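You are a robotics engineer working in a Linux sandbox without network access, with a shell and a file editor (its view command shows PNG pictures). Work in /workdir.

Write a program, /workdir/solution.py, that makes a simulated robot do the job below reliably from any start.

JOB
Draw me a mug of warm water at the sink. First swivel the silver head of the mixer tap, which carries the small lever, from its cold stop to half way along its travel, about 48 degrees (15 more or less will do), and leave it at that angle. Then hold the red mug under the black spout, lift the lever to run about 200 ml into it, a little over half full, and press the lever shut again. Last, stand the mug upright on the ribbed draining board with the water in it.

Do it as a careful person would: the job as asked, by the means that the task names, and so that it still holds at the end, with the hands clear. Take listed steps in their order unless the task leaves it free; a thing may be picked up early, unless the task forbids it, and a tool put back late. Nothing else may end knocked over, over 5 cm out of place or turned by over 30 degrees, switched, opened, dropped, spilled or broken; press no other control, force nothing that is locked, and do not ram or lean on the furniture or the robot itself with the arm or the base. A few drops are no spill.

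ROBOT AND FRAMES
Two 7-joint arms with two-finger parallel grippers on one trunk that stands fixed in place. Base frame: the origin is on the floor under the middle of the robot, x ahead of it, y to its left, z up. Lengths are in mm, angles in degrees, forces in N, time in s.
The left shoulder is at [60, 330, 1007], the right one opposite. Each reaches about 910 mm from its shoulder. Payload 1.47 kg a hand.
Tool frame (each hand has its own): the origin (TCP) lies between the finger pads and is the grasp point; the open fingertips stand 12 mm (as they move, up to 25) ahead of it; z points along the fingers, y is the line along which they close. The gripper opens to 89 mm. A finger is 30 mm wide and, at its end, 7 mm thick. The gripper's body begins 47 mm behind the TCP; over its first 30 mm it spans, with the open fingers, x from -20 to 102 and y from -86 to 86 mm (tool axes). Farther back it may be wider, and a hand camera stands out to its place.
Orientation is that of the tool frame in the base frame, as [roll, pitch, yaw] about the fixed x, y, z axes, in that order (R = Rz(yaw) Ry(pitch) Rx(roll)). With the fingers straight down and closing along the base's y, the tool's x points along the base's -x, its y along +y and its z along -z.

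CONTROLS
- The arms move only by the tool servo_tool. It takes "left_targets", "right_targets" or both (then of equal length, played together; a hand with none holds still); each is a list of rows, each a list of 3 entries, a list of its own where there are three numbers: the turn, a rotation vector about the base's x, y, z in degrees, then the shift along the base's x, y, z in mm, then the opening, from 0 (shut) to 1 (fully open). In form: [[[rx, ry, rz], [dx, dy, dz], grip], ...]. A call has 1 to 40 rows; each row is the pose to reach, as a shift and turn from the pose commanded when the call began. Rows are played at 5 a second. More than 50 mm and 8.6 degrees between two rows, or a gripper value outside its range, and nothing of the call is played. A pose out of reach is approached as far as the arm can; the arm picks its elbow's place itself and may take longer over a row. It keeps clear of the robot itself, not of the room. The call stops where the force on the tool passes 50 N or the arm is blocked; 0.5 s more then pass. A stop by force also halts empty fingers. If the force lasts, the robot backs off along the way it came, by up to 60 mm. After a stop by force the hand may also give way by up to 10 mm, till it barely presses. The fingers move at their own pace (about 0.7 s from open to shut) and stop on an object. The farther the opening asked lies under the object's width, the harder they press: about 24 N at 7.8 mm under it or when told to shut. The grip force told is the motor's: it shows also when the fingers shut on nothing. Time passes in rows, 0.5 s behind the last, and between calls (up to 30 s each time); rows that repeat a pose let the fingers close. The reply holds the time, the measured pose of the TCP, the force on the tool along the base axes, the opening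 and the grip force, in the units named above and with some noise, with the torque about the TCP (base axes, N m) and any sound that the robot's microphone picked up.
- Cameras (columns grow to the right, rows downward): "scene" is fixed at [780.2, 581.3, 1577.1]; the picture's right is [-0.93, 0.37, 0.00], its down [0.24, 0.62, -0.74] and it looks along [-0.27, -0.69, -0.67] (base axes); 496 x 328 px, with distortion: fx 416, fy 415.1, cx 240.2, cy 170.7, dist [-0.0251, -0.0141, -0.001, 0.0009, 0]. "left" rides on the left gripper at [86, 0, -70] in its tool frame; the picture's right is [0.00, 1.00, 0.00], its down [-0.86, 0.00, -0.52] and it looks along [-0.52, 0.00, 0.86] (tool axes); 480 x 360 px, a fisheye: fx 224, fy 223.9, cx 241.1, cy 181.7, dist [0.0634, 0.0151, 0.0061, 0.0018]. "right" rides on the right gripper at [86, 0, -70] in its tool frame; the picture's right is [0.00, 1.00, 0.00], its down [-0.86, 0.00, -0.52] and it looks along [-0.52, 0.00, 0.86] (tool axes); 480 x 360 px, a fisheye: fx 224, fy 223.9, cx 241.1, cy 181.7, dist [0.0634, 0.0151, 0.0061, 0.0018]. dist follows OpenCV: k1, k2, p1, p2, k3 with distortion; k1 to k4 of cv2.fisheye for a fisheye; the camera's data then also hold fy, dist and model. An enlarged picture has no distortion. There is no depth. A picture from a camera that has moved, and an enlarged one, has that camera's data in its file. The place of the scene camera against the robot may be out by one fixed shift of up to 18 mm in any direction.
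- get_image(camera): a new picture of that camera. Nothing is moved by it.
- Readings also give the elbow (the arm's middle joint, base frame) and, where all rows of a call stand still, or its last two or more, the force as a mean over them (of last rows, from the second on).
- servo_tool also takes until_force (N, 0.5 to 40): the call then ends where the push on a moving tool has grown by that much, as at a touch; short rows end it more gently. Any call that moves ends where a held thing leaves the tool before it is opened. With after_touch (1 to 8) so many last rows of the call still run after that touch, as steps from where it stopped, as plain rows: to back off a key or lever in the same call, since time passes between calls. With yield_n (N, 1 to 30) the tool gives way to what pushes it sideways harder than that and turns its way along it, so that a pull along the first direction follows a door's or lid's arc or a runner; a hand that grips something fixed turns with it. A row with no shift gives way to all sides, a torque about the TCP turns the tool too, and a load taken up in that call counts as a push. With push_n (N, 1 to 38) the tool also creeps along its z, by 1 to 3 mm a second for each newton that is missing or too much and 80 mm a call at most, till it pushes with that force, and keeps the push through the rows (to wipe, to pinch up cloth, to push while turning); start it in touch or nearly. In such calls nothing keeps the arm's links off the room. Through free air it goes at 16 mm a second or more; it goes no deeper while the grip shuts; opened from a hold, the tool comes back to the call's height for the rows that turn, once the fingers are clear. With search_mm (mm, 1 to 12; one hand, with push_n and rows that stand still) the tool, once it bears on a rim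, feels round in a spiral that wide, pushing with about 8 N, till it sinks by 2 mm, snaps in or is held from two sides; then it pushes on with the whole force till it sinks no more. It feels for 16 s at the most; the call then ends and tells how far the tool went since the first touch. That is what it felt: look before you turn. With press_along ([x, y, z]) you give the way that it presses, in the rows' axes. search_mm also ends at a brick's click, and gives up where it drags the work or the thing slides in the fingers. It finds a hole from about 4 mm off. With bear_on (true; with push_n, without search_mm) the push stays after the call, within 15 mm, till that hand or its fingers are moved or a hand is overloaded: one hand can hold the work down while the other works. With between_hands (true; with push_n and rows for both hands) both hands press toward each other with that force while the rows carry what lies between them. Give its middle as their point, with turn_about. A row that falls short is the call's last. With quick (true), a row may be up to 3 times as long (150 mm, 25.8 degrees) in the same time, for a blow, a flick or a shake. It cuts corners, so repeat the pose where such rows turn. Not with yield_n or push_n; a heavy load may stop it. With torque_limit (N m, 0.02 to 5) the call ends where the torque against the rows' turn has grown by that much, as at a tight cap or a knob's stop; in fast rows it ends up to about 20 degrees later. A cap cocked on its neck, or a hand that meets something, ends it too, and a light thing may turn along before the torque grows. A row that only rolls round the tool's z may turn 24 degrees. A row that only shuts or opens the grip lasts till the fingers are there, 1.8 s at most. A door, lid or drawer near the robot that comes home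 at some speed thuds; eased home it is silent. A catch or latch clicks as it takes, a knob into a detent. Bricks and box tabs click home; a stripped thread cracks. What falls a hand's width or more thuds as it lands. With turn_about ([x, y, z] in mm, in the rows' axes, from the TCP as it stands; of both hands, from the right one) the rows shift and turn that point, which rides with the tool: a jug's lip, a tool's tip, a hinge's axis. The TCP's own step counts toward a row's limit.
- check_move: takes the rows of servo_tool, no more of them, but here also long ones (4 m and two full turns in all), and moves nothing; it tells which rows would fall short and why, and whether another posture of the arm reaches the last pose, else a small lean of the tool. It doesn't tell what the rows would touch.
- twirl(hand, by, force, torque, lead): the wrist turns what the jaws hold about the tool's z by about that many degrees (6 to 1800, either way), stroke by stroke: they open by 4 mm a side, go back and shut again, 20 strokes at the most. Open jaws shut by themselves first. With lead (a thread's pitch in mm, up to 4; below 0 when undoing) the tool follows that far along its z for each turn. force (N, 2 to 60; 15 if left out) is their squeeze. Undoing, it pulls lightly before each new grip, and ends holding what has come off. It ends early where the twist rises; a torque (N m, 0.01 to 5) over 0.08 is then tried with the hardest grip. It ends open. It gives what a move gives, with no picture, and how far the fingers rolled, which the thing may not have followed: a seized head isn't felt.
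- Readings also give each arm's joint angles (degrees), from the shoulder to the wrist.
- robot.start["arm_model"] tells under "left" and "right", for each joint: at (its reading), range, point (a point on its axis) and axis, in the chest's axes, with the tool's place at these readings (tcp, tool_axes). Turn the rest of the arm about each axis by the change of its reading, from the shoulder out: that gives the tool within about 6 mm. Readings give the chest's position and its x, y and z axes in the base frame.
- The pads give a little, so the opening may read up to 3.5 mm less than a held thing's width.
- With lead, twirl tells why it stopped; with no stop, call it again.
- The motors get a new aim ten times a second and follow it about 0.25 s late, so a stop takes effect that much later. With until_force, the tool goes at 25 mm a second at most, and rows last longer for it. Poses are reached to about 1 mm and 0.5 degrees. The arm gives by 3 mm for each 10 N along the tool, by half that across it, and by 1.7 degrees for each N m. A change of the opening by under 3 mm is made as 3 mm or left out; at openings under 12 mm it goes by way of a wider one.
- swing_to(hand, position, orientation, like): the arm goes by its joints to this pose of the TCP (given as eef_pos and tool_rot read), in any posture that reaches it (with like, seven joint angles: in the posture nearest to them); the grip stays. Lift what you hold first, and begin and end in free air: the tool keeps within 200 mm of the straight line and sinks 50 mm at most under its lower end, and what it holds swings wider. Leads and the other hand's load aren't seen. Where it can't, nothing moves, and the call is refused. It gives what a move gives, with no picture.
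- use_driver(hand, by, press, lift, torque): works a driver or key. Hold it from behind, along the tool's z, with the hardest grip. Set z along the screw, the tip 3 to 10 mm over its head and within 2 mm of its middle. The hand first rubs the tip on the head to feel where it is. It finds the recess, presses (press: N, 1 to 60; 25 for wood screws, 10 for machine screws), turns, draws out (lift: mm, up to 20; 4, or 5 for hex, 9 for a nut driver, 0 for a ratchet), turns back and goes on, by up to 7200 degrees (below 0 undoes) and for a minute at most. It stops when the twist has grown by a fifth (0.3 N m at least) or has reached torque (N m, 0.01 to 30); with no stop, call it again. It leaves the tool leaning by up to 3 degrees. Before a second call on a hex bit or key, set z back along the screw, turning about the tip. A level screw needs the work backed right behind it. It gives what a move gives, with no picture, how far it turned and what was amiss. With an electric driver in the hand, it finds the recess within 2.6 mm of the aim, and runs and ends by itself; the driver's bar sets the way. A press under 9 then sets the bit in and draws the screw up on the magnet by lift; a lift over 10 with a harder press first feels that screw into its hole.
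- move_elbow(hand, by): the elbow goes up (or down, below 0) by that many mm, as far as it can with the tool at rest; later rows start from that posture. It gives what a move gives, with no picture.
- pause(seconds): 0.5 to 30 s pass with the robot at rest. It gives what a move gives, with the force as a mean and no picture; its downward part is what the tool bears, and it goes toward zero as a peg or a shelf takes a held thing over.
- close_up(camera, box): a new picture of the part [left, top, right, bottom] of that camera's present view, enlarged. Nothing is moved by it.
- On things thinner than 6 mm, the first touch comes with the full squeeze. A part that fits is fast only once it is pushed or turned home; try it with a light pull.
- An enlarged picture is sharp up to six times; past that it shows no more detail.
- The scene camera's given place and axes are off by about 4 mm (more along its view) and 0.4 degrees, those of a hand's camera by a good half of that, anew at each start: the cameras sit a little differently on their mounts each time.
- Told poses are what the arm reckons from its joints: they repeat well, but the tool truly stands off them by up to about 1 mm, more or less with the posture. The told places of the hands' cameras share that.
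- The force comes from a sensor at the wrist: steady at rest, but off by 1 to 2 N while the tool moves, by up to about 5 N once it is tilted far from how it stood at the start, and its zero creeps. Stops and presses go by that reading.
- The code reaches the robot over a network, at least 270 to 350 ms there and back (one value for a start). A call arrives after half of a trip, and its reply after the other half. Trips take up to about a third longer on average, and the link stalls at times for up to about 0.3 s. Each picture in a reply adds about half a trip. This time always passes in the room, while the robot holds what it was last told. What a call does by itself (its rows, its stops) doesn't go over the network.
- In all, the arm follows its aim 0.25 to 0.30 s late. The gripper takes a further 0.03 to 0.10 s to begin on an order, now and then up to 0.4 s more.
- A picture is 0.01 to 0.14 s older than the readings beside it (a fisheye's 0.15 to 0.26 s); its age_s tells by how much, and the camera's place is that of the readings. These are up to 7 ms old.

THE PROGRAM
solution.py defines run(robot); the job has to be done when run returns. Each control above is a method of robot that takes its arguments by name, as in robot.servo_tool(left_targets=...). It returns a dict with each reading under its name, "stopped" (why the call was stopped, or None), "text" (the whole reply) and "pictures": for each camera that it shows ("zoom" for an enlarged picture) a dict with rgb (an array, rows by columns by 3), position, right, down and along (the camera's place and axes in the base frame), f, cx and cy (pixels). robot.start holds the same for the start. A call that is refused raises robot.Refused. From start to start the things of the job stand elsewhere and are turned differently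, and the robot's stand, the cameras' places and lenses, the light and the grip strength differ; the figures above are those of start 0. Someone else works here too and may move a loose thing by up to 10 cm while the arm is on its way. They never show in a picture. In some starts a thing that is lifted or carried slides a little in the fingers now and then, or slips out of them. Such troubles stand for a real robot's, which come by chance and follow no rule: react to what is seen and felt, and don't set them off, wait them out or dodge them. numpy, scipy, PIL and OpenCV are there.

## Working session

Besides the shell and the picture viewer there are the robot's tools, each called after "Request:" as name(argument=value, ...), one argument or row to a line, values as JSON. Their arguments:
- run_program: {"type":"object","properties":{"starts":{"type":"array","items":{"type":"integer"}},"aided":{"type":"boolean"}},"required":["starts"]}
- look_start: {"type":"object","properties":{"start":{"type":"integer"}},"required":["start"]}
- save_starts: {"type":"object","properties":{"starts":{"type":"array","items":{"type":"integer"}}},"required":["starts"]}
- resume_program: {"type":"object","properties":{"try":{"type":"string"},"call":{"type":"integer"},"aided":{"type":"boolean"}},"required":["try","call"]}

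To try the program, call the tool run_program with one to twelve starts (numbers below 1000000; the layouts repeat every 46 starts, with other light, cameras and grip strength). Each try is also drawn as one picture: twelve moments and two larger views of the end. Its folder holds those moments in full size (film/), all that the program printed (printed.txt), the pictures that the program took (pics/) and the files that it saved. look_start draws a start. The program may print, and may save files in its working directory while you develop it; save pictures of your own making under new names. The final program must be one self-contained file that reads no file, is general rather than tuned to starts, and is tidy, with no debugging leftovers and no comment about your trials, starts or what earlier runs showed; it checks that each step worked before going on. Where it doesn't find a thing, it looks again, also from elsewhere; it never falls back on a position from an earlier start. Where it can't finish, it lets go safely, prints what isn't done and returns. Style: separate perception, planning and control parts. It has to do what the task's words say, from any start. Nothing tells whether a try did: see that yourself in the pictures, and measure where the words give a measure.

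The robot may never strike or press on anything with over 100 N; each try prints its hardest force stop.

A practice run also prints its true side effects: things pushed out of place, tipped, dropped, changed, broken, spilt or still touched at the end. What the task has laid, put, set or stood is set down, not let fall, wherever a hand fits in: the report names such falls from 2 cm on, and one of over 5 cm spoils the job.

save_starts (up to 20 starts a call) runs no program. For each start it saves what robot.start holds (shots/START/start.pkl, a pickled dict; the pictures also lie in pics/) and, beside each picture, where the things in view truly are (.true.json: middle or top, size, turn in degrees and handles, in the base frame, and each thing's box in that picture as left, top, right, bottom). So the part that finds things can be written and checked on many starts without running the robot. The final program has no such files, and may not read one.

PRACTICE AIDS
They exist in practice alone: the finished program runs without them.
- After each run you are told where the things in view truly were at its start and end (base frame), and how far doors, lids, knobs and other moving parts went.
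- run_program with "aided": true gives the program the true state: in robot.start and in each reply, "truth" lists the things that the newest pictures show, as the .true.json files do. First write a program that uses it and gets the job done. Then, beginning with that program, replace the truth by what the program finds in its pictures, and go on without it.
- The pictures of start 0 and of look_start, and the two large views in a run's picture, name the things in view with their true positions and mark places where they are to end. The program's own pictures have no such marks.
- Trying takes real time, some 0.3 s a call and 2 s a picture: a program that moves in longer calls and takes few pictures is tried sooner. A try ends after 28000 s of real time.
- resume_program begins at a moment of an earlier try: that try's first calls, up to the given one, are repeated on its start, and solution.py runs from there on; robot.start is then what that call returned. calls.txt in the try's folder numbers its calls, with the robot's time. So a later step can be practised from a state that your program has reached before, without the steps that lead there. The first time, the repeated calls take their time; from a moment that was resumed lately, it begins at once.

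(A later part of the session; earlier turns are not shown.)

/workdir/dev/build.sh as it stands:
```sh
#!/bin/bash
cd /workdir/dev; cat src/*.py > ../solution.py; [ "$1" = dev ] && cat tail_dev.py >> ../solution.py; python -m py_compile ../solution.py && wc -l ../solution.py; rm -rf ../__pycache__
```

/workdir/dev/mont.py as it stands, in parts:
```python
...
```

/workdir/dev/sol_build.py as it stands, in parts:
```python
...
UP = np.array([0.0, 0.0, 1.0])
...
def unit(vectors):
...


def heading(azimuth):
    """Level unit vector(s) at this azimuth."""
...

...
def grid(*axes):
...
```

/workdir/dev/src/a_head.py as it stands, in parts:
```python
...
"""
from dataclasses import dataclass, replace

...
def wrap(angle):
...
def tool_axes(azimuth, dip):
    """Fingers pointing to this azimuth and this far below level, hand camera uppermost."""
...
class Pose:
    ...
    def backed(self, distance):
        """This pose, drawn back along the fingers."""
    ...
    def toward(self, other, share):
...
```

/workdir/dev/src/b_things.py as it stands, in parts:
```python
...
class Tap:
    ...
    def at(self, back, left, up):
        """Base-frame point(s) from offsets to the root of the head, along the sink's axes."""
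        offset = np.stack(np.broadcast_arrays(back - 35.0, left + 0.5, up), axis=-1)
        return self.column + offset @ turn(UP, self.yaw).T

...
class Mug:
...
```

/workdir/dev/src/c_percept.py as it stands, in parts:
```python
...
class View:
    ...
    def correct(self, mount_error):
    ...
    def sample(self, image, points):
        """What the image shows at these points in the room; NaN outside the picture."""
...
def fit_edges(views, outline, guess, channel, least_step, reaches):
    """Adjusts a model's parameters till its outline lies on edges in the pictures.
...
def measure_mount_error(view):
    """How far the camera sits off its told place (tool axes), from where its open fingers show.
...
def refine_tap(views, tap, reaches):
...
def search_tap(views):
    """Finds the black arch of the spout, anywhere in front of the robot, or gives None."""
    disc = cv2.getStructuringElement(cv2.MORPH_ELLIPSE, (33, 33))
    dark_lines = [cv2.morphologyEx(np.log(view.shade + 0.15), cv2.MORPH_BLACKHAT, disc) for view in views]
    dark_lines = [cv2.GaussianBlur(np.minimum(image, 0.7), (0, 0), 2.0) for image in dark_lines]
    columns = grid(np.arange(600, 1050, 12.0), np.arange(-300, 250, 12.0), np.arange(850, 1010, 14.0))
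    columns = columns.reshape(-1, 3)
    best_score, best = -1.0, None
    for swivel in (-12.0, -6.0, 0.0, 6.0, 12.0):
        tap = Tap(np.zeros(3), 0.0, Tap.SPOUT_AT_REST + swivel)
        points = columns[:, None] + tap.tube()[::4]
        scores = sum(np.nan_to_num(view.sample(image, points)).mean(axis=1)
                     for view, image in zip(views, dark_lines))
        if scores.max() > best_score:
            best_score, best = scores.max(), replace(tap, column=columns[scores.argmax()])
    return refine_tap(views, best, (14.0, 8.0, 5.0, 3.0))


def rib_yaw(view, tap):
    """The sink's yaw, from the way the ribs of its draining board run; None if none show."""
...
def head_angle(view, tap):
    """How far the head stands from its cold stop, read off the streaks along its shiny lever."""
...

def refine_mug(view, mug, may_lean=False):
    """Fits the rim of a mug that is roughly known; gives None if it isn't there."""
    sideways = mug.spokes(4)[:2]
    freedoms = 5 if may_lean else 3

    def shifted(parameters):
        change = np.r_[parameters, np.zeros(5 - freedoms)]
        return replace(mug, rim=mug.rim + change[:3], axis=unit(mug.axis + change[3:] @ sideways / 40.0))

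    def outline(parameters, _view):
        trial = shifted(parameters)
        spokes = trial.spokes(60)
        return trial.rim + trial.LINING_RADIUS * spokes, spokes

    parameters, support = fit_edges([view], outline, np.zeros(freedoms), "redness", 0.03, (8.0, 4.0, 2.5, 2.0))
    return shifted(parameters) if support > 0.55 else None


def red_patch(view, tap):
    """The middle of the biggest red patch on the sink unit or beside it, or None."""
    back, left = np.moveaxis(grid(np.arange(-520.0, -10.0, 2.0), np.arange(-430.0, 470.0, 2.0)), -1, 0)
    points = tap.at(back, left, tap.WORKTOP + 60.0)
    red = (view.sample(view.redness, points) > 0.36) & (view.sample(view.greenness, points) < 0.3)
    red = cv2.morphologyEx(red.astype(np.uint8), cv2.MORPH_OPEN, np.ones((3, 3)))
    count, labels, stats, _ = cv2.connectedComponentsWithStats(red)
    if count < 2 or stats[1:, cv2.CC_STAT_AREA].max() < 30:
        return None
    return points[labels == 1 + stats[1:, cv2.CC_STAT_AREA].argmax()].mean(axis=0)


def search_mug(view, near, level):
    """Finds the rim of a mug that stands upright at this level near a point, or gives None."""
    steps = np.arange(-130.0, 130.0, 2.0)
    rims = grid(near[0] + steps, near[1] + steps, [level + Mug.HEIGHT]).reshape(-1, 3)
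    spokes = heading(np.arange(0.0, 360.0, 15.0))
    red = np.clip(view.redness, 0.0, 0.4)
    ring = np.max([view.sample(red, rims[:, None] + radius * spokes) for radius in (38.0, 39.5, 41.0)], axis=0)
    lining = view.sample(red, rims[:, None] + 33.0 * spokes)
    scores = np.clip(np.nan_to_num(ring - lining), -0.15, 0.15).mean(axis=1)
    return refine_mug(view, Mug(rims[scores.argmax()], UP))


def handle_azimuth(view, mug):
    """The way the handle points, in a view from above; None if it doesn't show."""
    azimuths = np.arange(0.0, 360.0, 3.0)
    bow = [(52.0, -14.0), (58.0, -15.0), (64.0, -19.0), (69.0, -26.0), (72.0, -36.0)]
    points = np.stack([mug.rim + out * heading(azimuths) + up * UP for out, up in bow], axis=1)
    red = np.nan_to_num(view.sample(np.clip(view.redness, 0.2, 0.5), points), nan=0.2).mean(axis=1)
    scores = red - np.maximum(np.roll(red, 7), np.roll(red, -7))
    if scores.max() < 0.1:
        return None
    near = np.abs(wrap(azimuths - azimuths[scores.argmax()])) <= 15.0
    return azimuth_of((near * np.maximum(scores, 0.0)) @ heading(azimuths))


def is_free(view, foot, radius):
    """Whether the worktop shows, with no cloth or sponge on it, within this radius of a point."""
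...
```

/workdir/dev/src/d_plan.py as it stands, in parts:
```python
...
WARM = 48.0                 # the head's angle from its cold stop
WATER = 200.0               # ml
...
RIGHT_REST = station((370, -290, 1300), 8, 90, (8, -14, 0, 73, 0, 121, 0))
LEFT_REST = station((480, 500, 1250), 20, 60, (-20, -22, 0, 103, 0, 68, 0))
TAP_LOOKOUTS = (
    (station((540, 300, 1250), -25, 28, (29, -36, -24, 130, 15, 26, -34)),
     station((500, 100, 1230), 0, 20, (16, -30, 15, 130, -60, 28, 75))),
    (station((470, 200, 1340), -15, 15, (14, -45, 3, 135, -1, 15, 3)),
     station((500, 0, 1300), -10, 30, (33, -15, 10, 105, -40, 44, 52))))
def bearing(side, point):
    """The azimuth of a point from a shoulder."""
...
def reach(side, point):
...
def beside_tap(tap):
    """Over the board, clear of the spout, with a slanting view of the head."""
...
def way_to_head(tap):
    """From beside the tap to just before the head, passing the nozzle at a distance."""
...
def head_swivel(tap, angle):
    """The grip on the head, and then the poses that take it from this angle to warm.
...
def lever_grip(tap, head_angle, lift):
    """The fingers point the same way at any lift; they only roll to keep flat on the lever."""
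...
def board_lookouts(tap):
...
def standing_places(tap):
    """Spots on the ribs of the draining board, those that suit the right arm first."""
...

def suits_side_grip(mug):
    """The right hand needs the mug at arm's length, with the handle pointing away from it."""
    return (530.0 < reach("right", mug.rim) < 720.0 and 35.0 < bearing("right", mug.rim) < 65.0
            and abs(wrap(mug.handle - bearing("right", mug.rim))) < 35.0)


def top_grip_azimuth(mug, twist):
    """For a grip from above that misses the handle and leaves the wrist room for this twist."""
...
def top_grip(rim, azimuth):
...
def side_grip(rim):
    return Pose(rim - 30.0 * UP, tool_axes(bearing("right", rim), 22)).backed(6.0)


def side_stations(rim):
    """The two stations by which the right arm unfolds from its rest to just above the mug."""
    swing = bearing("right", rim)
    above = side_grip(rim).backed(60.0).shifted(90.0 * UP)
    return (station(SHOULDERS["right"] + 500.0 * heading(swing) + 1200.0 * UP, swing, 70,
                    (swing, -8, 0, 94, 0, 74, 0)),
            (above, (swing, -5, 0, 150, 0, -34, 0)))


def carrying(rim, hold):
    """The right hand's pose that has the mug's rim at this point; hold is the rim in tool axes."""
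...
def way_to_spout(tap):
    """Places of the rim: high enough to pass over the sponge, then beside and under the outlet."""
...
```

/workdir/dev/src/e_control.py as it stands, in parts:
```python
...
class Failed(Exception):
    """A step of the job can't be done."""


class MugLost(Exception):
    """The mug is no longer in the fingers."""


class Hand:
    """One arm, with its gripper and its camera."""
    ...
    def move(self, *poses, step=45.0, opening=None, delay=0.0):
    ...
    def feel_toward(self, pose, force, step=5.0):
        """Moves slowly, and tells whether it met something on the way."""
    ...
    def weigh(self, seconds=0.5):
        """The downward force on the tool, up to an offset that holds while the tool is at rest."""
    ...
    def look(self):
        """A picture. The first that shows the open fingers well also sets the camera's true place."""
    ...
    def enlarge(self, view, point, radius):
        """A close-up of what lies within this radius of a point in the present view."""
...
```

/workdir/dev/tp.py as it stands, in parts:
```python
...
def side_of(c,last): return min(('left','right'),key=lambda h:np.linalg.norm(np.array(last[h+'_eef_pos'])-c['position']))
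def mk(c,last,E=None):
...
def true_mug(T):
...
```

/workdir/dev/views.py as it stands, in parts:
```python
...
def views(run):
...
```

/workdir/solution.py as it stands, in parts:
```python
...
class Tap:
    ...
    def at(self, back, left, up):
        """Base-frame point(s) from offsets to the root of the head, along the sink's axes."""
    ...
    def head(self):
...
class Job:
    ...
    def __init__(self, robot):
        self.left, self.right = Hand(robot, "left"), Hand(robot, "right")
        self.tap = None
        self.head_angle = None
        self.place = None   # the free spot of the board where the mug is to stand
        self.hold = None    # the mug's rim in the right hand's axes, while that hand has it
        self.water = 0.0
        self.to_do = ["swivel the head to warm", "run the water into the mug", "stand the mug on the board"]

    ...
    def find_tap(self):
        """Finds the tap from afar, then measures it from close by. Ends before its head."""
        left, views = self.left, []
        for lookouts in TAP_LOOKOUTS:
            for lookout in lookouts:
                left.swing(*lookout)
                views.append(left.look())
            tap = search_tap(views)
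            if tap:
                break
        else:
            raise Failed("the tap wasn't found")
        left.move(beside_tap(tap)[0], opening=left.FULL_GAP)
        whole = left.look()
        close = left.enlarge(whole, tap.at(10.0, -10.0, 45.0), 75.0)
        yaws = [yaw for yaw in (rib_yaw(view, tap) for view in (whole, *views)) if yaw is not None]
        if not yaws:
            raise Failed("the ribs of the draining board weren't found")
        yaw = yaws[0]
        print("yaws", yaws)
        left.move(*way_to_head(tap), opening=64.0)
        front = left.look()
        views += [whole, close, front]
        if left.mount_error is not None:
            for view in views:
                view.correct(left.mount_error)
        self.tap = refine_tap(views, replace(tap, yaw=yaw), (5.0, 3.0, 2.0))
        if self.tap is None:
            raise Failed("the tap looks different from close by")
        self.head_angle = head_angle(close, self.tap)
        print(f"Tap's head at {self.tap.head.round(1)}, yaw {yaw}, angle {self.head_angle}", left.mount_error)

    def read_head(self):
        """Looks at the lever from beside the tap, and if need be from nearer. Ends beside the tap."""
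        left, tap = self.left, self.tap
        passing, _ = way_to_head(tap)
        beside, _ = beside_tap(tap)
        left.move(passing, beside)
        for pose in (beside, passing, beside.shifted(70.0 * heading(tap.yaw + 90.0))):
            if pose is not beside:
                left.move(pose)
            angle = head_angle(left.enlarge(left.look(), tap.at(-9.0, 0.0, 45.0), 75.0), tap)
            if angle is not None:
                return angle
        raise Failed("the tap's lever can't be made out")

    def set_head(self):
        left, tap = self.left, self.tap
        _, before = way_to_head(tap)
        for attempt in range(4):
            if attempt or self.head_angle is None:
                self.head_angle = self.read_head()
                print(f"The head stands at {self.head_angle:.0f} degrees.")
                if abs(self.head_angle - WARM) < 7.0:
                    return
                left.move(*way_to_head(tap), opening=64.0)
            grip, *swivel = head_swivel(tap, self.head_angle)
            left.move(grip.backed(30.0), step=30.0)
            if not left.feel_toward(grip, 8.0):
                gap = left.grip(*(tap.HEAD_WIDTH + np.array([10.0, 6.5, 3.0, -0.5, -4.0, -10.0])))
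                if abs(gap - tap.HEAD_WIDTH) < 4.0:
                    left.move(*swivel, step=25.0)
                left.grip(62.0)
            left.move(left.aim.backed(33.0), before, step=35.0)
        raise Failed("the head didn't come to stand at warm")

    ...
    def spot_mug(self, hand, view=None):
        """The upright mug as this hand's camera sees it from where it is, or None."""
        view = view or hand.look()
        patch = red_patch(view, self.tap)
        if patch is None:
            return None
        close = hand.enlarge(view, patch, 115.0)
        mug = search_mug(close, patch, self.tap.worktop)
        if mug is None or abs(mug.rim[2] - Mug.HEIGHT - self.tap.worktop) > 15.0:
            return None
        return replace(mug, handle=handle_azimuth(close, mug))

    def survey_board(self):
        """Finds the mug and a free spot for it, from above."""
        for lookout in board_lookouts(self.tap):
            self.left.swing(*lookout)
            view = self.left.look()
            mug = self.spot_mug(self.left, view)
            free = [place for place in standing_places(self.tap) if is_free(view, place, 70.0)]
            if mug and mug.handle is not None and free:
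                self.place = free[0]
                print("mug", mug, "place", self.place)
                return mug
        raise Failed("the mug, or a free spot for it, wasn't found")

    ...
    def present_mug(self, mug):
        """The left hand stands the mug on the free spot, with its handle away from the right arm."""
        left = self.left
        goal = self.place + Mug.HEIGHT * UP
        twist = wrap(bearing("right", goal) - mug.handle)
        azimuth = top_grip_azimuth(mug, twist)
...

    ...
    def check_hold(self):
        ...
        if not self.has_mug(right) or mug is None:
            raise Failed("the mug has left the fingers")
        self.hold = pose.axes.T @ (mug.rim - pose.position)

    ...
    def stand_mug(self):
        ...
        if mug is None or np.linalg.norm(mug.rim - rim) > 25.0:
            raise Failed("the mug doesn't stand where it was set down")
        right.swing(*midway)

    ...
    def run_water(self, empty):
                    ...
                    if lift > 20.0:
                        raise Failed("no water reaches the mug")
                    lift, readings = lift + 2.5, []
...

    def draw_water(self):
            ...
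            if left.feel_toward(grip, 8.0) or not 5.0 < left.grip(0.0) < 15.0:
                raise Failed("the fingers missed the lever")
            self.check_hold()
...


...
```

```bash
cd /workdir/dev; python - <<'E'
p='src/b_things.py'; s=open(p).read()
s=s.replace("back - 35.0, left + 0.5","back - 37.0, left + 2.5")
open(p,'w').write(s)

p='src/c_percept.py'; s=open(p).read()
old=s[s.index("def refine_mug("):s.index("def red_patch(")]
new='''def refine_mug(view, mug, may_lean=False):
    """Fits the rim of a mug that is roughly known; gives None if it isn't there."""
    sideways = mug.spokes(4)[:2]
    freedoms = 5 if may_lean else 3
    round_about = mug.spokes(60)
    glaze_shows = np.sum(round_about * unit(view.position - mug.rim - mug.RADIUS * round_about), axis=1) > -0.72

    def shifted(parameters):
        change = np.r_[parameters, np.zeros(5 - freedoms)]
        return replace(mug, rim=mug.rim + change[:3], axis=unit(mug.axis + change[3:] @ sideways / 40.0))

    def outline(parameters, _view):
        trial = shifted(parameters)
        spokes = trial.spokes(60)[glaze_shows]
        return trial.rim + trial.LINING_RADIUS * spokes, spokes

    parameters, support = fit_edges([view], outline, np.zeros(freedoms), "redness", 0.03, (8.0, 4.0, 2.5, 2.0))
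    refine_mug.support = support
    return shifted(parameters) if support > 0.55 else None


def likeliest_rim(view, rims):
    """Of these places, the one that best shows a level ring, red outside and white inside."""
    spokes = heading(np.arange(0.0, 360.0, 15.0))
    red = np.clip(view.redness, 0.0, 0.4)
    ring = np.max([view.sample(red, rims[:, None] + radius * spokes) for radius in (38.0, 39.5, 41.0)], axis=0)
    lining = view.sample(red, rims[:, None] + 33.0 * spokes)
    return rims[np.clip(np.nan_to_num(ring - lining), -0.15, 0.15).mean(axis=1).argmax()]


def search_held_mug(view, rim):
    """Finds the mug in the fingers, where it may have slid down from this place; or gives None."""
    sideways = np.arange(-8.0, 8.1, 2.0)
    rims = rim + grid(sideways, sideways, np.arange(-46.0, 4.1, 2.0)).reshape(-1, 3)
    return refine_mug(view, Mug(likeliest_rim(view, rims), UP), may_lean=True)


'''
s=s.replace(old,new)
old=s[s.index("    spokes = heading(np.arange(0.0, 360.0, 15.0))\n    red = np.clip(view.redness, 0.0, 0.4)\n    ring",s.index("def search_mug(")):s.index("def handle_azimuth(")]
s=s.replace("""reshape(-1, 3)
"""+old,"""reshape(-1, 3)
    return refine_mug(view, Mug(likeliest_rim(view, rims), UP))


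""")
open(p,'w').write(s)
E
sed -n '/^def search_mug/,/^def handle/p' src/c_percept.py
cat > t_held.py <<'E'
from tp import *
import os
for run in sorted(sum((glob.glob('/workdir/runs/'+a+'*') for a in sys.argv[1:]),[])):
    run=os.path.basename(run); V=views(run); E={}
    for l,c,T,last in V:
        h=side_of(c,last)
        if h not in E and not l.endswith('z') and last[h+'_finger_gap']>88.4:
            e=measure_mount_error(mk(c,last))
            if e is not None: E[h]=e
    n=0
    for l,c,T,last in V:
        h=side_of(c,last)
        if l.endswith('z') or 'mug' not in T or h not in E: continue
        M,y=true_mug(T); p=np.array(last[h+'_eef_pos'])
        if np.linalg.norm(M-p)>36: continue
        if h=='left':
            n+=1
            if n>2: continue
        v=mk(c,last,E); m=refine_mug(v,Mug(M+[1,1,-1],UP)); s1=refine_mug.support
        m2=search_held_mug(v,np.r_[M[:2],p[2]+(30 if h=='right' else 22)]); s2=refine_mug.support
        print(run,l,round(s1,2),m and (m.rim-M).round(1),'|',round(s2,2),m2 and ((m2.rim-M).round(1),round(m2.lean,1)),T['mug']['tilt'])
E
python t_held.py 010
```

```text
def search_mug(view, near, level):
    """Finds the rim of a mug that stands upright at this level near a point, or gives None."""
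    steps = np.arange(-130.0, 130.0, 2.0)
    rims = grid(near[0] + steps, near[1] + steps, [level + Mug.HEIGHT]).reshape(-1, 3)
    return refine_mug(view, Mug(likeliest_rim(view, rims), UP))


def handle_azimuth(view, mug):
010_start13 28l 0.67 [-0.6  1.3  2. ] | 0.6 (array([-1.7,  1.7, -3.7]), 7.0) 0
010_start13 35l 0.74 [-0.6  1.2  2.3] | 0.56 (array([-1.9,  1.9, -5.5]), 9.5) 0
010_start13 144r 0.98 [0.7 1.2 2. ] | 0.98 (array([0.4, 1.4, 2. ]), 1.2) 0
010_start13 147r 1.0 [1.2 1.6 1.8] | 1.0 (array([1. , 1.7, 1.7]), 0.7) 0
010_start13 149r 0.95 [1.  1.1 1.6] | 1.0 (array([0.6, 1.6, 1.6]), 2.2) 0
010_start13 151r 0.82 [2.1 0.7 0.9] | 0.82 (array([2. , 1.1, 1.1]), 1.8) 1
010_start13 156r 0.8 [3.  0.9 0.7] | 0.82 (array([2.9, 1.3, 1. ]), 1.6) 1
010_start13 172r 0.88 [2.2 1.2 0.6] | 1.0 (array([2. , 1.6, 0.7]), 2.4) 1
010_start13 174r 1.0 [1.9 1.2 0.7] | 0.97 (array([1.7, 1.6, 1.2]), 2.1) 1
010_start18 28l 0.73 [-0.8 -1.9  1.3] | 0.0 None 0
010_start18 35l 0.71 [-0.7 -1.6  1.3] | 0.59 (array([  0.2,   3. , -27.6]), 40.8) 0
010_start22 28l 0.78 [-0.4 -1.5  1.6] | 0.54 None 0
010_start22 35l 0.76 [-0.5 -1.7  1.4] | 0.51 None 0
010_start22 86r 1.0 [0.7 1.4 1.1] | 1.0 (array([0.6, 1.5, 1.1]), 0.3) 0
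010_start22 89r 1.0 [-0.1  1.6  0.5] | 1.0 (array([-0.3,  1.7,  0.5]), 0.6) 1
010_start22 91r 0.97 [1.  1.  0.2] | 1.0 (array([0.8, 1.5, 0.2]), 2.0) 0
010_start22 93r 0.78 [1.3 1.1 0.5] | 0.8 (array([1.1, 1.4, 0.5]), 1.1) 0
010_start22 98r 0.8 [1.1 1.2 0.4] | 0.8 (array([1.1, 1.4, 0.4]), 0.8) 0
010_start22 114r 1.0 [1.1 0.4 0.1] | 1.0 (array([0.8, 0.8, 0.1]), 1.7) 0
010_start22 116r 1.0 [0.7 1.1 0.3] | 1.0 (array([0.6, 1.2, 0.3]), 0.3) 0
010_start3 28l 0.9 [1.3 0.8 1.4] | 0.57 (array([  0.1,   1.8, -11.8]), 15.6) 0
010_start3 48r 1.0 [0.4 1.3 1. ] | 1.0 (array([0.2, 1.5, 0.9]), 1.1) 0
010_start3 51r 1.0 [0.3 1.3 1. ] | 1.0 (array([-0.1,  1.5,  0.9]), 2.4) 0
```

```bash
cd /workdir/dev; sed -i '/refine_mug.support = support/d' src/c_percept.py; python - <<'E'
p='src/e_control.py'; s=open(p).read()
s=s.replace('''class MugLost(Exception):
    """The mug is no longer in the fingers."""


''','')
s=s.replace('''    """A step of the job can't be done."""''','''    """A step of the job hasn't worked."""''')
open(p,'w').write(s)

p='src/d_plan.py'; s=open(p).read()
s=s.replace('''def suits_side_grip(mug):
    """The right hand needs the mug at arm's length, with the handle pointing away from it."""
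    return (530.0 < reach("right", mug.rim) < 720.0 and 35.0 < bearing("right", mug.rim) < 65.0
            and abs(wrap(mug.handle - bearing("right", mug.rim))) < 35.0)
''','''def suits_side_grip(mug, slack=0.0):
    """The right hand needs the mug at arm's length, with the handle pointing away from it."""
    swing = bearing("right", mug.rim)
    return (abs(reach("right", mug.rim) - 625.0) < 90.0 + 2.0 * slack and abs(swing - 50.0) < 15.0 + slack
            and abs(wrap(mug.handle - swing)) < 30.0 + 2.0 * slack)
''')
s=s.replace("Pose(rim - 30.0 * UP, tool_axes(bearing(\"right\", rim), 22)).backed(6.0)","Pose(rim - 33.0 * UP, tool_axes(bearing(\"right\", rim), 22)).backed(7.0)")
s=s.replace("side_grip(rim).backed(60.0).shifted(90.0 * UP)","side_grip(rim).backed(60.0).shifted(93.0 * UP)")
open(p,'w').write(s)
E
cat > src/f_job.py <<'E'


# ======================================================================================
# The job
# ======================================================================================

class Job:
    NEWTONS_PER_ML = 0.00981
    SHUTTING_LAG = 1.9      # seconds of flow between the last weighing and the shut tap

    def __init__(self, robot):
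        self.left, self.right = Hand(robot, "left"), Hand(robot, "right")
        self.tap = None
        self.head_angle = None
        self.place = None       # the free spot of the board where the mug is to stand
        self.hold = None        # the mug's rim in the right hand's axes, while that hand has it
        self.mug_weight = None
        self.water = 0.0
        self.head_set = self.mug_stood = False

    @property
    def mug_filled(self):
        return self.water > WATER - 30.0

    def left_undone(self):
        steps = (("swivel the head to warm", self.head_set), ("run the water into the mug", self.mug_filled),
                 ("stand the full mug on the draining board", self.mug_stood))
        return [step for step, done in steps if not done]

    def do(self):
        self.right.swing(*RIGHT_REST)
        self.find_tap()
        self.set_head()
        for _ in range(10):
            mug = self.survey_board()
            try:
                if suits_side_grip(mug):
                    self.serve_mug(mug)
                    return
                self.present_mug(mug)
            except Failed as failure:
                print(f"Trying again: {failure}.")
        raise Failed("too many tries with the mug")

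    # ---- the head of the tap

    def find_tap(self):
        """Finds the tap from afar, then measures it from close by. Ends before its head."""
        left, views = self.left, []
        for lookouts in TAP_LOOKOUTS:
            for lookout in lookouts:
                left.swing(*lookout)
                views.append(left.look())
            tap = search_tap(views)
            if tap:
                break
        else:
            raise Failed("the tap wasn't found")
        left.move(beside_tap(tap)[0], opening=left.FULL_GAP)
        whole = left.look()
        close = left.enlarge(whole, tap.at(10.0, -10.0, 45.0), 75.0)
        yaws = [yaw for yaw in (rib_yaw(view, tap) for view in (whole, *views)) if yaw is not None]
        if not yaws:
            raise Failed("the ribs of the draining board weren't found")
        tap = replace(tap, yaw=float(np.median(yaws)))
        left.move(*way_to_head(tap), opening=64.0)
        views += [whole, close, left.look()]
        if left.mount_error is not None:
            for view in views:
                view.correct(left.mount_error)
        self.tap = refine_tap(views, tap, (5.0, 3.0, 2.0))
        if self.tap is None:
            raise Failed("the tap looks different from close by")
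        self.head_angle = head_angle(close, self.tap)

    def read_head(self):
        """Draws back from the head and looks at its lever, if need be from more places than one."""
        left, tap = self.left, self.tap
        passing, _ = way_to_head(tap)
        beside, _ = beside_tap(tap)
        for way in ((passing, beside), (passing,), (beside, beside.shifted(60.0 * heading(tap.yaw + 90.0)))):
            left.move(*way)
            angle = head_angle(left.enlarge(left.look(), tap.at(-9.0, 0.0, 45.0), 75.0), tap)
            if angle is not None:
                if way[-1] is not beside:
                    left.move(beside)
                return angle
        raise Failed("the tap's lever can't be made out")

    def swivel_head(self):
        """Grips the head, turns it to warm and lets go. Begins and ends before the head."""
        left, tap = self.left, self.tap
        grip, *swivel = head_swivel(tap, self.head_angle)
        left.move(grip.backed(30.0), step=30.0)
        try:
            if left.feel_toward(grip, 8.0):
                raise Failed("the fingers met something on their way to the head")
            gap = left.grip(*(tap.HEAD_WIDTH + np.array([10.0, 6.5, 3.0, -0.5, -4.0, -10.0])))
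            if abs(gap - tap.HEAD_WIDTH) > 4.0:
                raise Failed("the fingers missed the head")
            left.move(*swivel, step=25.0)
        except Failed as failure:
            print(f"Looking again: {failure}.")
        left.grip(62.0)
        left.move(left.aim.backed(33.0), way_to_head(tap)[1], step=35.0)

    def set_head(self):
        for _ in range(4):
            if self.head_angle is not None:
                self.swivel_head()
            self.head_angle = self.read_head()
            print(f"The head stands {self.head_angle:.0f} degrees from its cold stop.")
            if abs(self.head_angle - WARM) < 7.0:
                self.head_set = True
                return
            self.left.move(*way_to_head(self.tap), opening=64.0)
        raise Failed("the head didn't come to stand at warm")

    # ---- finding and gripping the mug

    def spot_mug(self, hand, view=None):
        """The upright mug as this hand's camera sees it from where it is, or None."""
        view = view or hand.look()
        patch = red_patch(view, self.tap)
        if patch is None:
            return None
        close = hand.enlarge(view, patch, 115.0)
        mug = search_mug(close, patch, self.tap.worktop)
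        if mug is None or abs(mug.rim[2] - Mug.HEIGHT - self.tap.worktop) > 15.0:
            return None
        return replace(mug, rim=np.r_[mug.rim[:2], self.tap.worktop + Mug.HEIGHT], handle=handle_azimuth(close, mug))

    def survey_board(self):
        """Finds the mug and a free spot for it, from above."""
        for lookout in board_lookouts(self.tap):
            self.left.swing(*lookout)
            view = self.left.look()
            mug = self.spot_mug(self.left, view)
            free = [place for place in standing_places(self.tap) if is_free(view, place, 70.0)]
            if mug and mug.handle is not None and free:
                self.place = free[0]
                return mug
        raise Failed("no upright mug, or no free spot for it, was found")

    def grip_mug(self, hand, mug, grip_at, distance):
        """Brings the open fingers round the mug, from this far off, and shuts them. Gives its rim."""
        hand.move(grip_at(mug.rim).backed(distance), opening=hand.FULL_GAP)
        seen = self.spot_mug(hand)
        if seen is None or np.linalg.norm(seen.rim - mug.rim) > 15.0:
            raise Failed("the mug has moved")
        grip = grip_at(seen.rim)
        hand.move(grip.backed(distance - 12.0))
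        if hand.feel_toward(grip, 5.0):
            raise Failed("the fingers met something on their way to the mug")
        between = refine_mug(hand.look(), seen)
        if between is None or np.linalg.norm((between.rim - seen.rim)[:2]) > 6.0:
            raise Failed("the mug isn't between the fingers")
        hand.grip(0.0)
        if not self.has_mug(hand):
            raise Failed("the fingers missed the mug")
        return between.rim

    @staticmethod
    def has_mug(hand):
        return hand.opening == 0.0 and 60.0 < hand.gap < 2 * Mug.RADIUS + 5.0

    def present_mug(self, mug):
        """The left hand stands the mug on the free spot, with its handle away from the right arm."""
        left = self.left
        goal = self.place + Mug.HEIGHT * UP
        twist = wrap(bearing("right", goal) - mug.handle)
        azimuth = top_grip_azimuth(mug, twist)
        start, end = top_grip(mug.rim, azimuth), top_grip(goal, azimuth + twist)
        lift = 14.0 * UP
        try:
            rim = self.grip_mug(left, mug, lambda rim: top_grip(rim, azimuth), 67.0)
            left.move(left.aim.shifted(lift), step=8.0)
            lifted = refine_mug(left.look(), Mug(rim + lift, UP))
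            if lifted is None or lifted.rim[2] < rim[2] + 7.0:
                raise Failed("the mug slid in the fingers")
            left.move(*(Pose(start.toward(end, share).position + lift, tool_axes(azimuth + share * twist, 90))
                        for share in np.linspace(0.0, 1.0, 5)[1:]), step=40.0)
        finally:
            if self.has_mug(left):
                left.feel_toward(left.aim.shifted(-lift - 8.0 * UP), 4.0, step=3.0)
            left.grip(left.FULL_GAP)
            left.move(Pose(np.r_[left.aim.position[:2], mug.rim[2] + 60.0], left.aim.axes), step=25.0)

    # ---- carrying the mug

    def serve_mug(self, mug):
        """The right hand takes the mug, holds it under the spout and stands it on the board."""
        self.left.swing(*LEFT_REST)
        for pose, posture in side_stations(mug.rim):
            self.right.swing(pose, posture)
        try:
            self.take_mug()
            try:
                if not self.mug_filled:
                    self.fill_mug()
            finally:
                self.carry_to_board()
        finally:
            self.put_mug_down()
        self.check_standing()

    @property
    def held_rim(self):
        pose = self.right.pose
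        return pose.position + pose.axes @ self.hold

    def check_hold(self):
        """Sees how the mug sits in the right hand now, and tells whether it sits well."""
        right = self.right
        if not self.has_mug(right):
            self.hold = None
            raise Failed("the mug has left the fingers")
        mug = search_held_mug(right.look(), self.held_rim)
        if mug is None:
            return False
        above = mug.rim - right.pose.position
        self.hold = right.pose.axes.T @ above
        return above[2] > 12.0 and mug.lean < 8.0

    def carry(self, *rims, firmly=False):
        try:
            self.right.move(*(carrying(rim, self.hold) for rim in rims), step=24.0)
        finally:
            firm = self.check_hold()
        if firmly and not firm:
            raise Failed("the mug has slid in the fingers")

    def take_mug(self):
        """Grips the mug from the side, lifts it and weighs what it holds."""
        right = self.right
        mug = self.spot_mug(right)
        if mug is None or mug.handle is None or not suits_side_grip(mug, slack=5.0):
            raise Failed("the mug has moved")
        rim = self.grip_mug(right, mug, side_grip, 70.0)
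        self.hold = right.pose.axes.T @ (rim - right.pose.position)
        self.carry(np.r_[rim[:2], way_to_spout(self.tap)[0][2]], firmly=True)

    def fill_mug(self):
        high, beside, under = way_to_spout(self.tap)
        self.carry(high, beside, firmly=True)
        self.carry(under, firmly=True)
        self.draw_water()

    def carry_to_board(self):
        """Takes the mug, if it is still in the hand, to above its place."""
        if self.hold is None:
            return
        high, beside, _ = way_to_spout(self.tap)
        if np.linalg.norm((self.held_rim - self.tap.outlet)[:2]) < 70.0:
            self.carry(beside)
        self.carry(np.r_[self.held_rim[:2], high[2]], np.r_[self.place[:2], high[2]])

    def put_mug_down(self):
        """Lowers the mug, if it is in the hand, till it stands; then opens and draws back."""
        right = self.right
        if self.hold is not None:
            rim = np.r_[self.held_rim[:2], self.tap.worktop + Mug.HEIGHT - 10.0]
            right.feel_toward(carrying(rim, self.hold), 4.0, step=3.5)
            self.hold = None
        right.grip(right.FULL_GAP)
        midway, above = side_stations(self.place + Mug.HEIGHT * UP)
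        if right.aim.position[2] < above[0].position[2] - 10.0:
            clear = right.aim.backed(70.0)
            right.move(clear, Pose(np.r_[clear.position[:2], above[0].position[2]], clear.axes), step=25.0)
        right.move(above[0])
        self.seen = self.spot_mug(right)
        right.swing(*midway)
        right.swing(*RIGHT_REST)

    def check_standing(self):
        mug = self.seen
        if mug is None or np.linalg.norm((mug.rim - self.place)[:2]) > 25.0:
            raise Failed("the mug doesn't stand where it was set down")
        self.mug_stood = True

    # ---- the water

    def work_lever(self, lift, delay=0.0):
        self.left.move(lever_grip(self.tap, self.head_angle, lift), step=20.0, delay=delay)

    def weigh_water(self, empty, seconds=0.5):
        self.water = (self.right.weigh(seconds) - empty) / self.NEWTONS_PER_ML
        return self.right.reply["time"], self.water

    def run_water(self, empty):
        """Lifts the lever and weighs the water. Gives the seconds left before it must be shut."""
        for lift in (12.0, 14.5, 17.0, 19.5, 22.0):
            self.work_lever(lift)
            readings = [self.weigh_water(empty)]
            while self.has_mug(self.right) and self.water < WATER:
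                readings.append(self.weigh_water(empty))
                flow = np.polyfit(*np.transpose(readings[-4:]), 1)[0]
                if flow < 8.0:
                    break
                time_left = (WATER - self.water) / flow - self.SHUTTING_LAG
                if time_left < 2.0:
                    return max(time_left, 0.0)
            if not self.has_mug(self.right) or self.water >= WATER:
                return 0.0
        raise Failed("no water reaches the mug")

    def shut_lever(self, empty, delay):
        """Presses the lever home, and makes sure that the water has stopped."""
        for lift in (-5.0, -6.0, -7.5):
            with suppress(Failed):
                self.work_lever(lift, delay)
                _, first = self.weigh_water(empty, 1.0)
                if self.weigh_water(empty, 1.0)[1] < first + 8.0:
                    return
            delay = 0.0
        raise Failed("the tap still runs")

    def draw_water(self):
        """The left hand works the lever, while the right holds the mug under the spout."""
        left, right, tap = self.left, self.right, self.tap
        beside, posture = beside_tap(tap)
        passing = way_to_head(tap)[0].shifted(25.0 * UP)
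        grip = lever_grip(tap, self.head_angle, 0.0)
        before = grip.backed(45.0).shifted(6.0 * heading(tap.yaw + 90.0))
        left.swing(beside, posture)
        try:
            left.move(passing, before, opening=36.0)
            if left.feel_toward(grip, 8.0) or not 5.0 < left.grip(0.0) < 15.0:
                raise Failed("the fingers missed the lever")
            empty = right.weigh(1.0) - self.water * self.NEWTONS_PER_ML
            for _ in range(3):
                if self.mug_filled or not self.check_hold():
                    break
                delay = 0.0
                try:
                    delay = self.run_water(empty)
                finally:
                    self.shut_lever(empty, delay)
                print(f"The mug holds {self.water:.0f} ml.")
        finally:
            left.grip(36.0)
            left.move(before, passing, beside)
            left.swing(*LEFT_REST)
        if not self.mug_filled:
            raise Failed("the mug isn't full enough")


def run(robot):
    job = Job(robot)
    try:
        job.do()
    except Failed as failure:
        print(f"Stopped: {failure}. Not done: {'; '.join(job.left_undone())}.")
E
sed -i 's/^from dataclasses import/from contextlib import suppress\nfrom dataclasses import/' src/a_head.py
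cat > tail_dev.py <<'E'

import pickle,traceback,builtins
_log=[]
def log(*a): _log.append(' '.join(map(str,a)))
def print(*a): log(*a); builtins.print(*a)
class Spy:
    def __init__(s,robot):
        s.r=robot; s.start=robot.start; s.Refused=robot.Refused; s.last=dict(robot.start); s.views=[]; s.n=0
        s.T={t['name']:t for t in robot.start.get('truth',[])}
    def __getattr__(s,name):
        def f(**k):
            r=getattr(s.r,name)(**k); s.n+=1
            now={t['name']:t for t in r.get('truth',[])}; s.T.update(now)
            if 'left_eef_pos' in r and name not in('get_image','close_up'):
                s.last=r; hs=[h for h in('left','right') if h+'_targets' in k or k.get('hand')==h] or ['right']
                for h in hs: log('  #%d %s %s t%.1f'%(s.n,name[:5],h[0],r['time']),r[h+'_eef_pos'],'F',r.get(h+'_mean force',r[h+'_force']),'gap',r[h+'_finger_gap'],'q',np.round(r[h+'_joint angles']).astype(int).tolist(),(r['stopped'] or '')[:90],' '.join(l for l in r['text'].split('\n') if 'sound' in l.lower() or 'hear' in l.lower()))
            else:
                cam=k['camera'] if name=='get_image' else 'zoom'; c=dict(r['pictures'][cam]); rgb=c.pop('rgb')
                s.views.append(('%d%s'%(s.n,k['camera'][0]+('z' if cam=='zoom' else '')),c,cv2.imencode('.png',rgb[:,:,::-1])[1],dict(s.T),{a:b for a,b in s.last.items() if a not in('pictures','text','truth','arm_model')}))
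                m=now.get('mug')
                if cam!='zoom': log('  #%d pic %s'%(s.n,cam),[now[n].get('now') for n in sorted(now) if n.startswith('tap')],m and ('mug',(np.array(m['centre'])-19*heading(float(m['yaw']))).round(0)[:2].tolist(),m['foot_top_z'],m['yaw'],m['tilt']))
            return r
        return f
def _trace(cls,name,show):
    g=getattr(cls,name)
    def f(self,*a,**k):
        r=g(self,*a,**k); log('  '+name,show(self,r)); return r
    setattr(cls,name,f)
_trace(Job,'check_hold',lambda s,r:(r,s.hold))
_trace(Job,'spot_mug',lambda s,r:r and (r.rim,r.handle and round(r.handle)))
_trace(Job,'find_tap',lambda s,r:(s.tap.at(0,0,0),s.tap.yaw,s.head_angle,s.left.mount_error))
_trace(Job,'weigh_water',lambda s,r:round(r[1]))
_run=run
def run(robot):
    np.set_printoptions(suppress=True,precision=1); spy=Spy(robot)
    try: _run(spy)
    except Exception: print(traceback.format_exc())
    pickle.dump(spy.views,open('views.pkl','wb')); open('log.txt','w').write('\n'.join(_log)+'\n')
E
./build.sh dev; python -m pyflakes ../solution.py 2>/dev/null | head
```

```text
1058 ../solution.py
```

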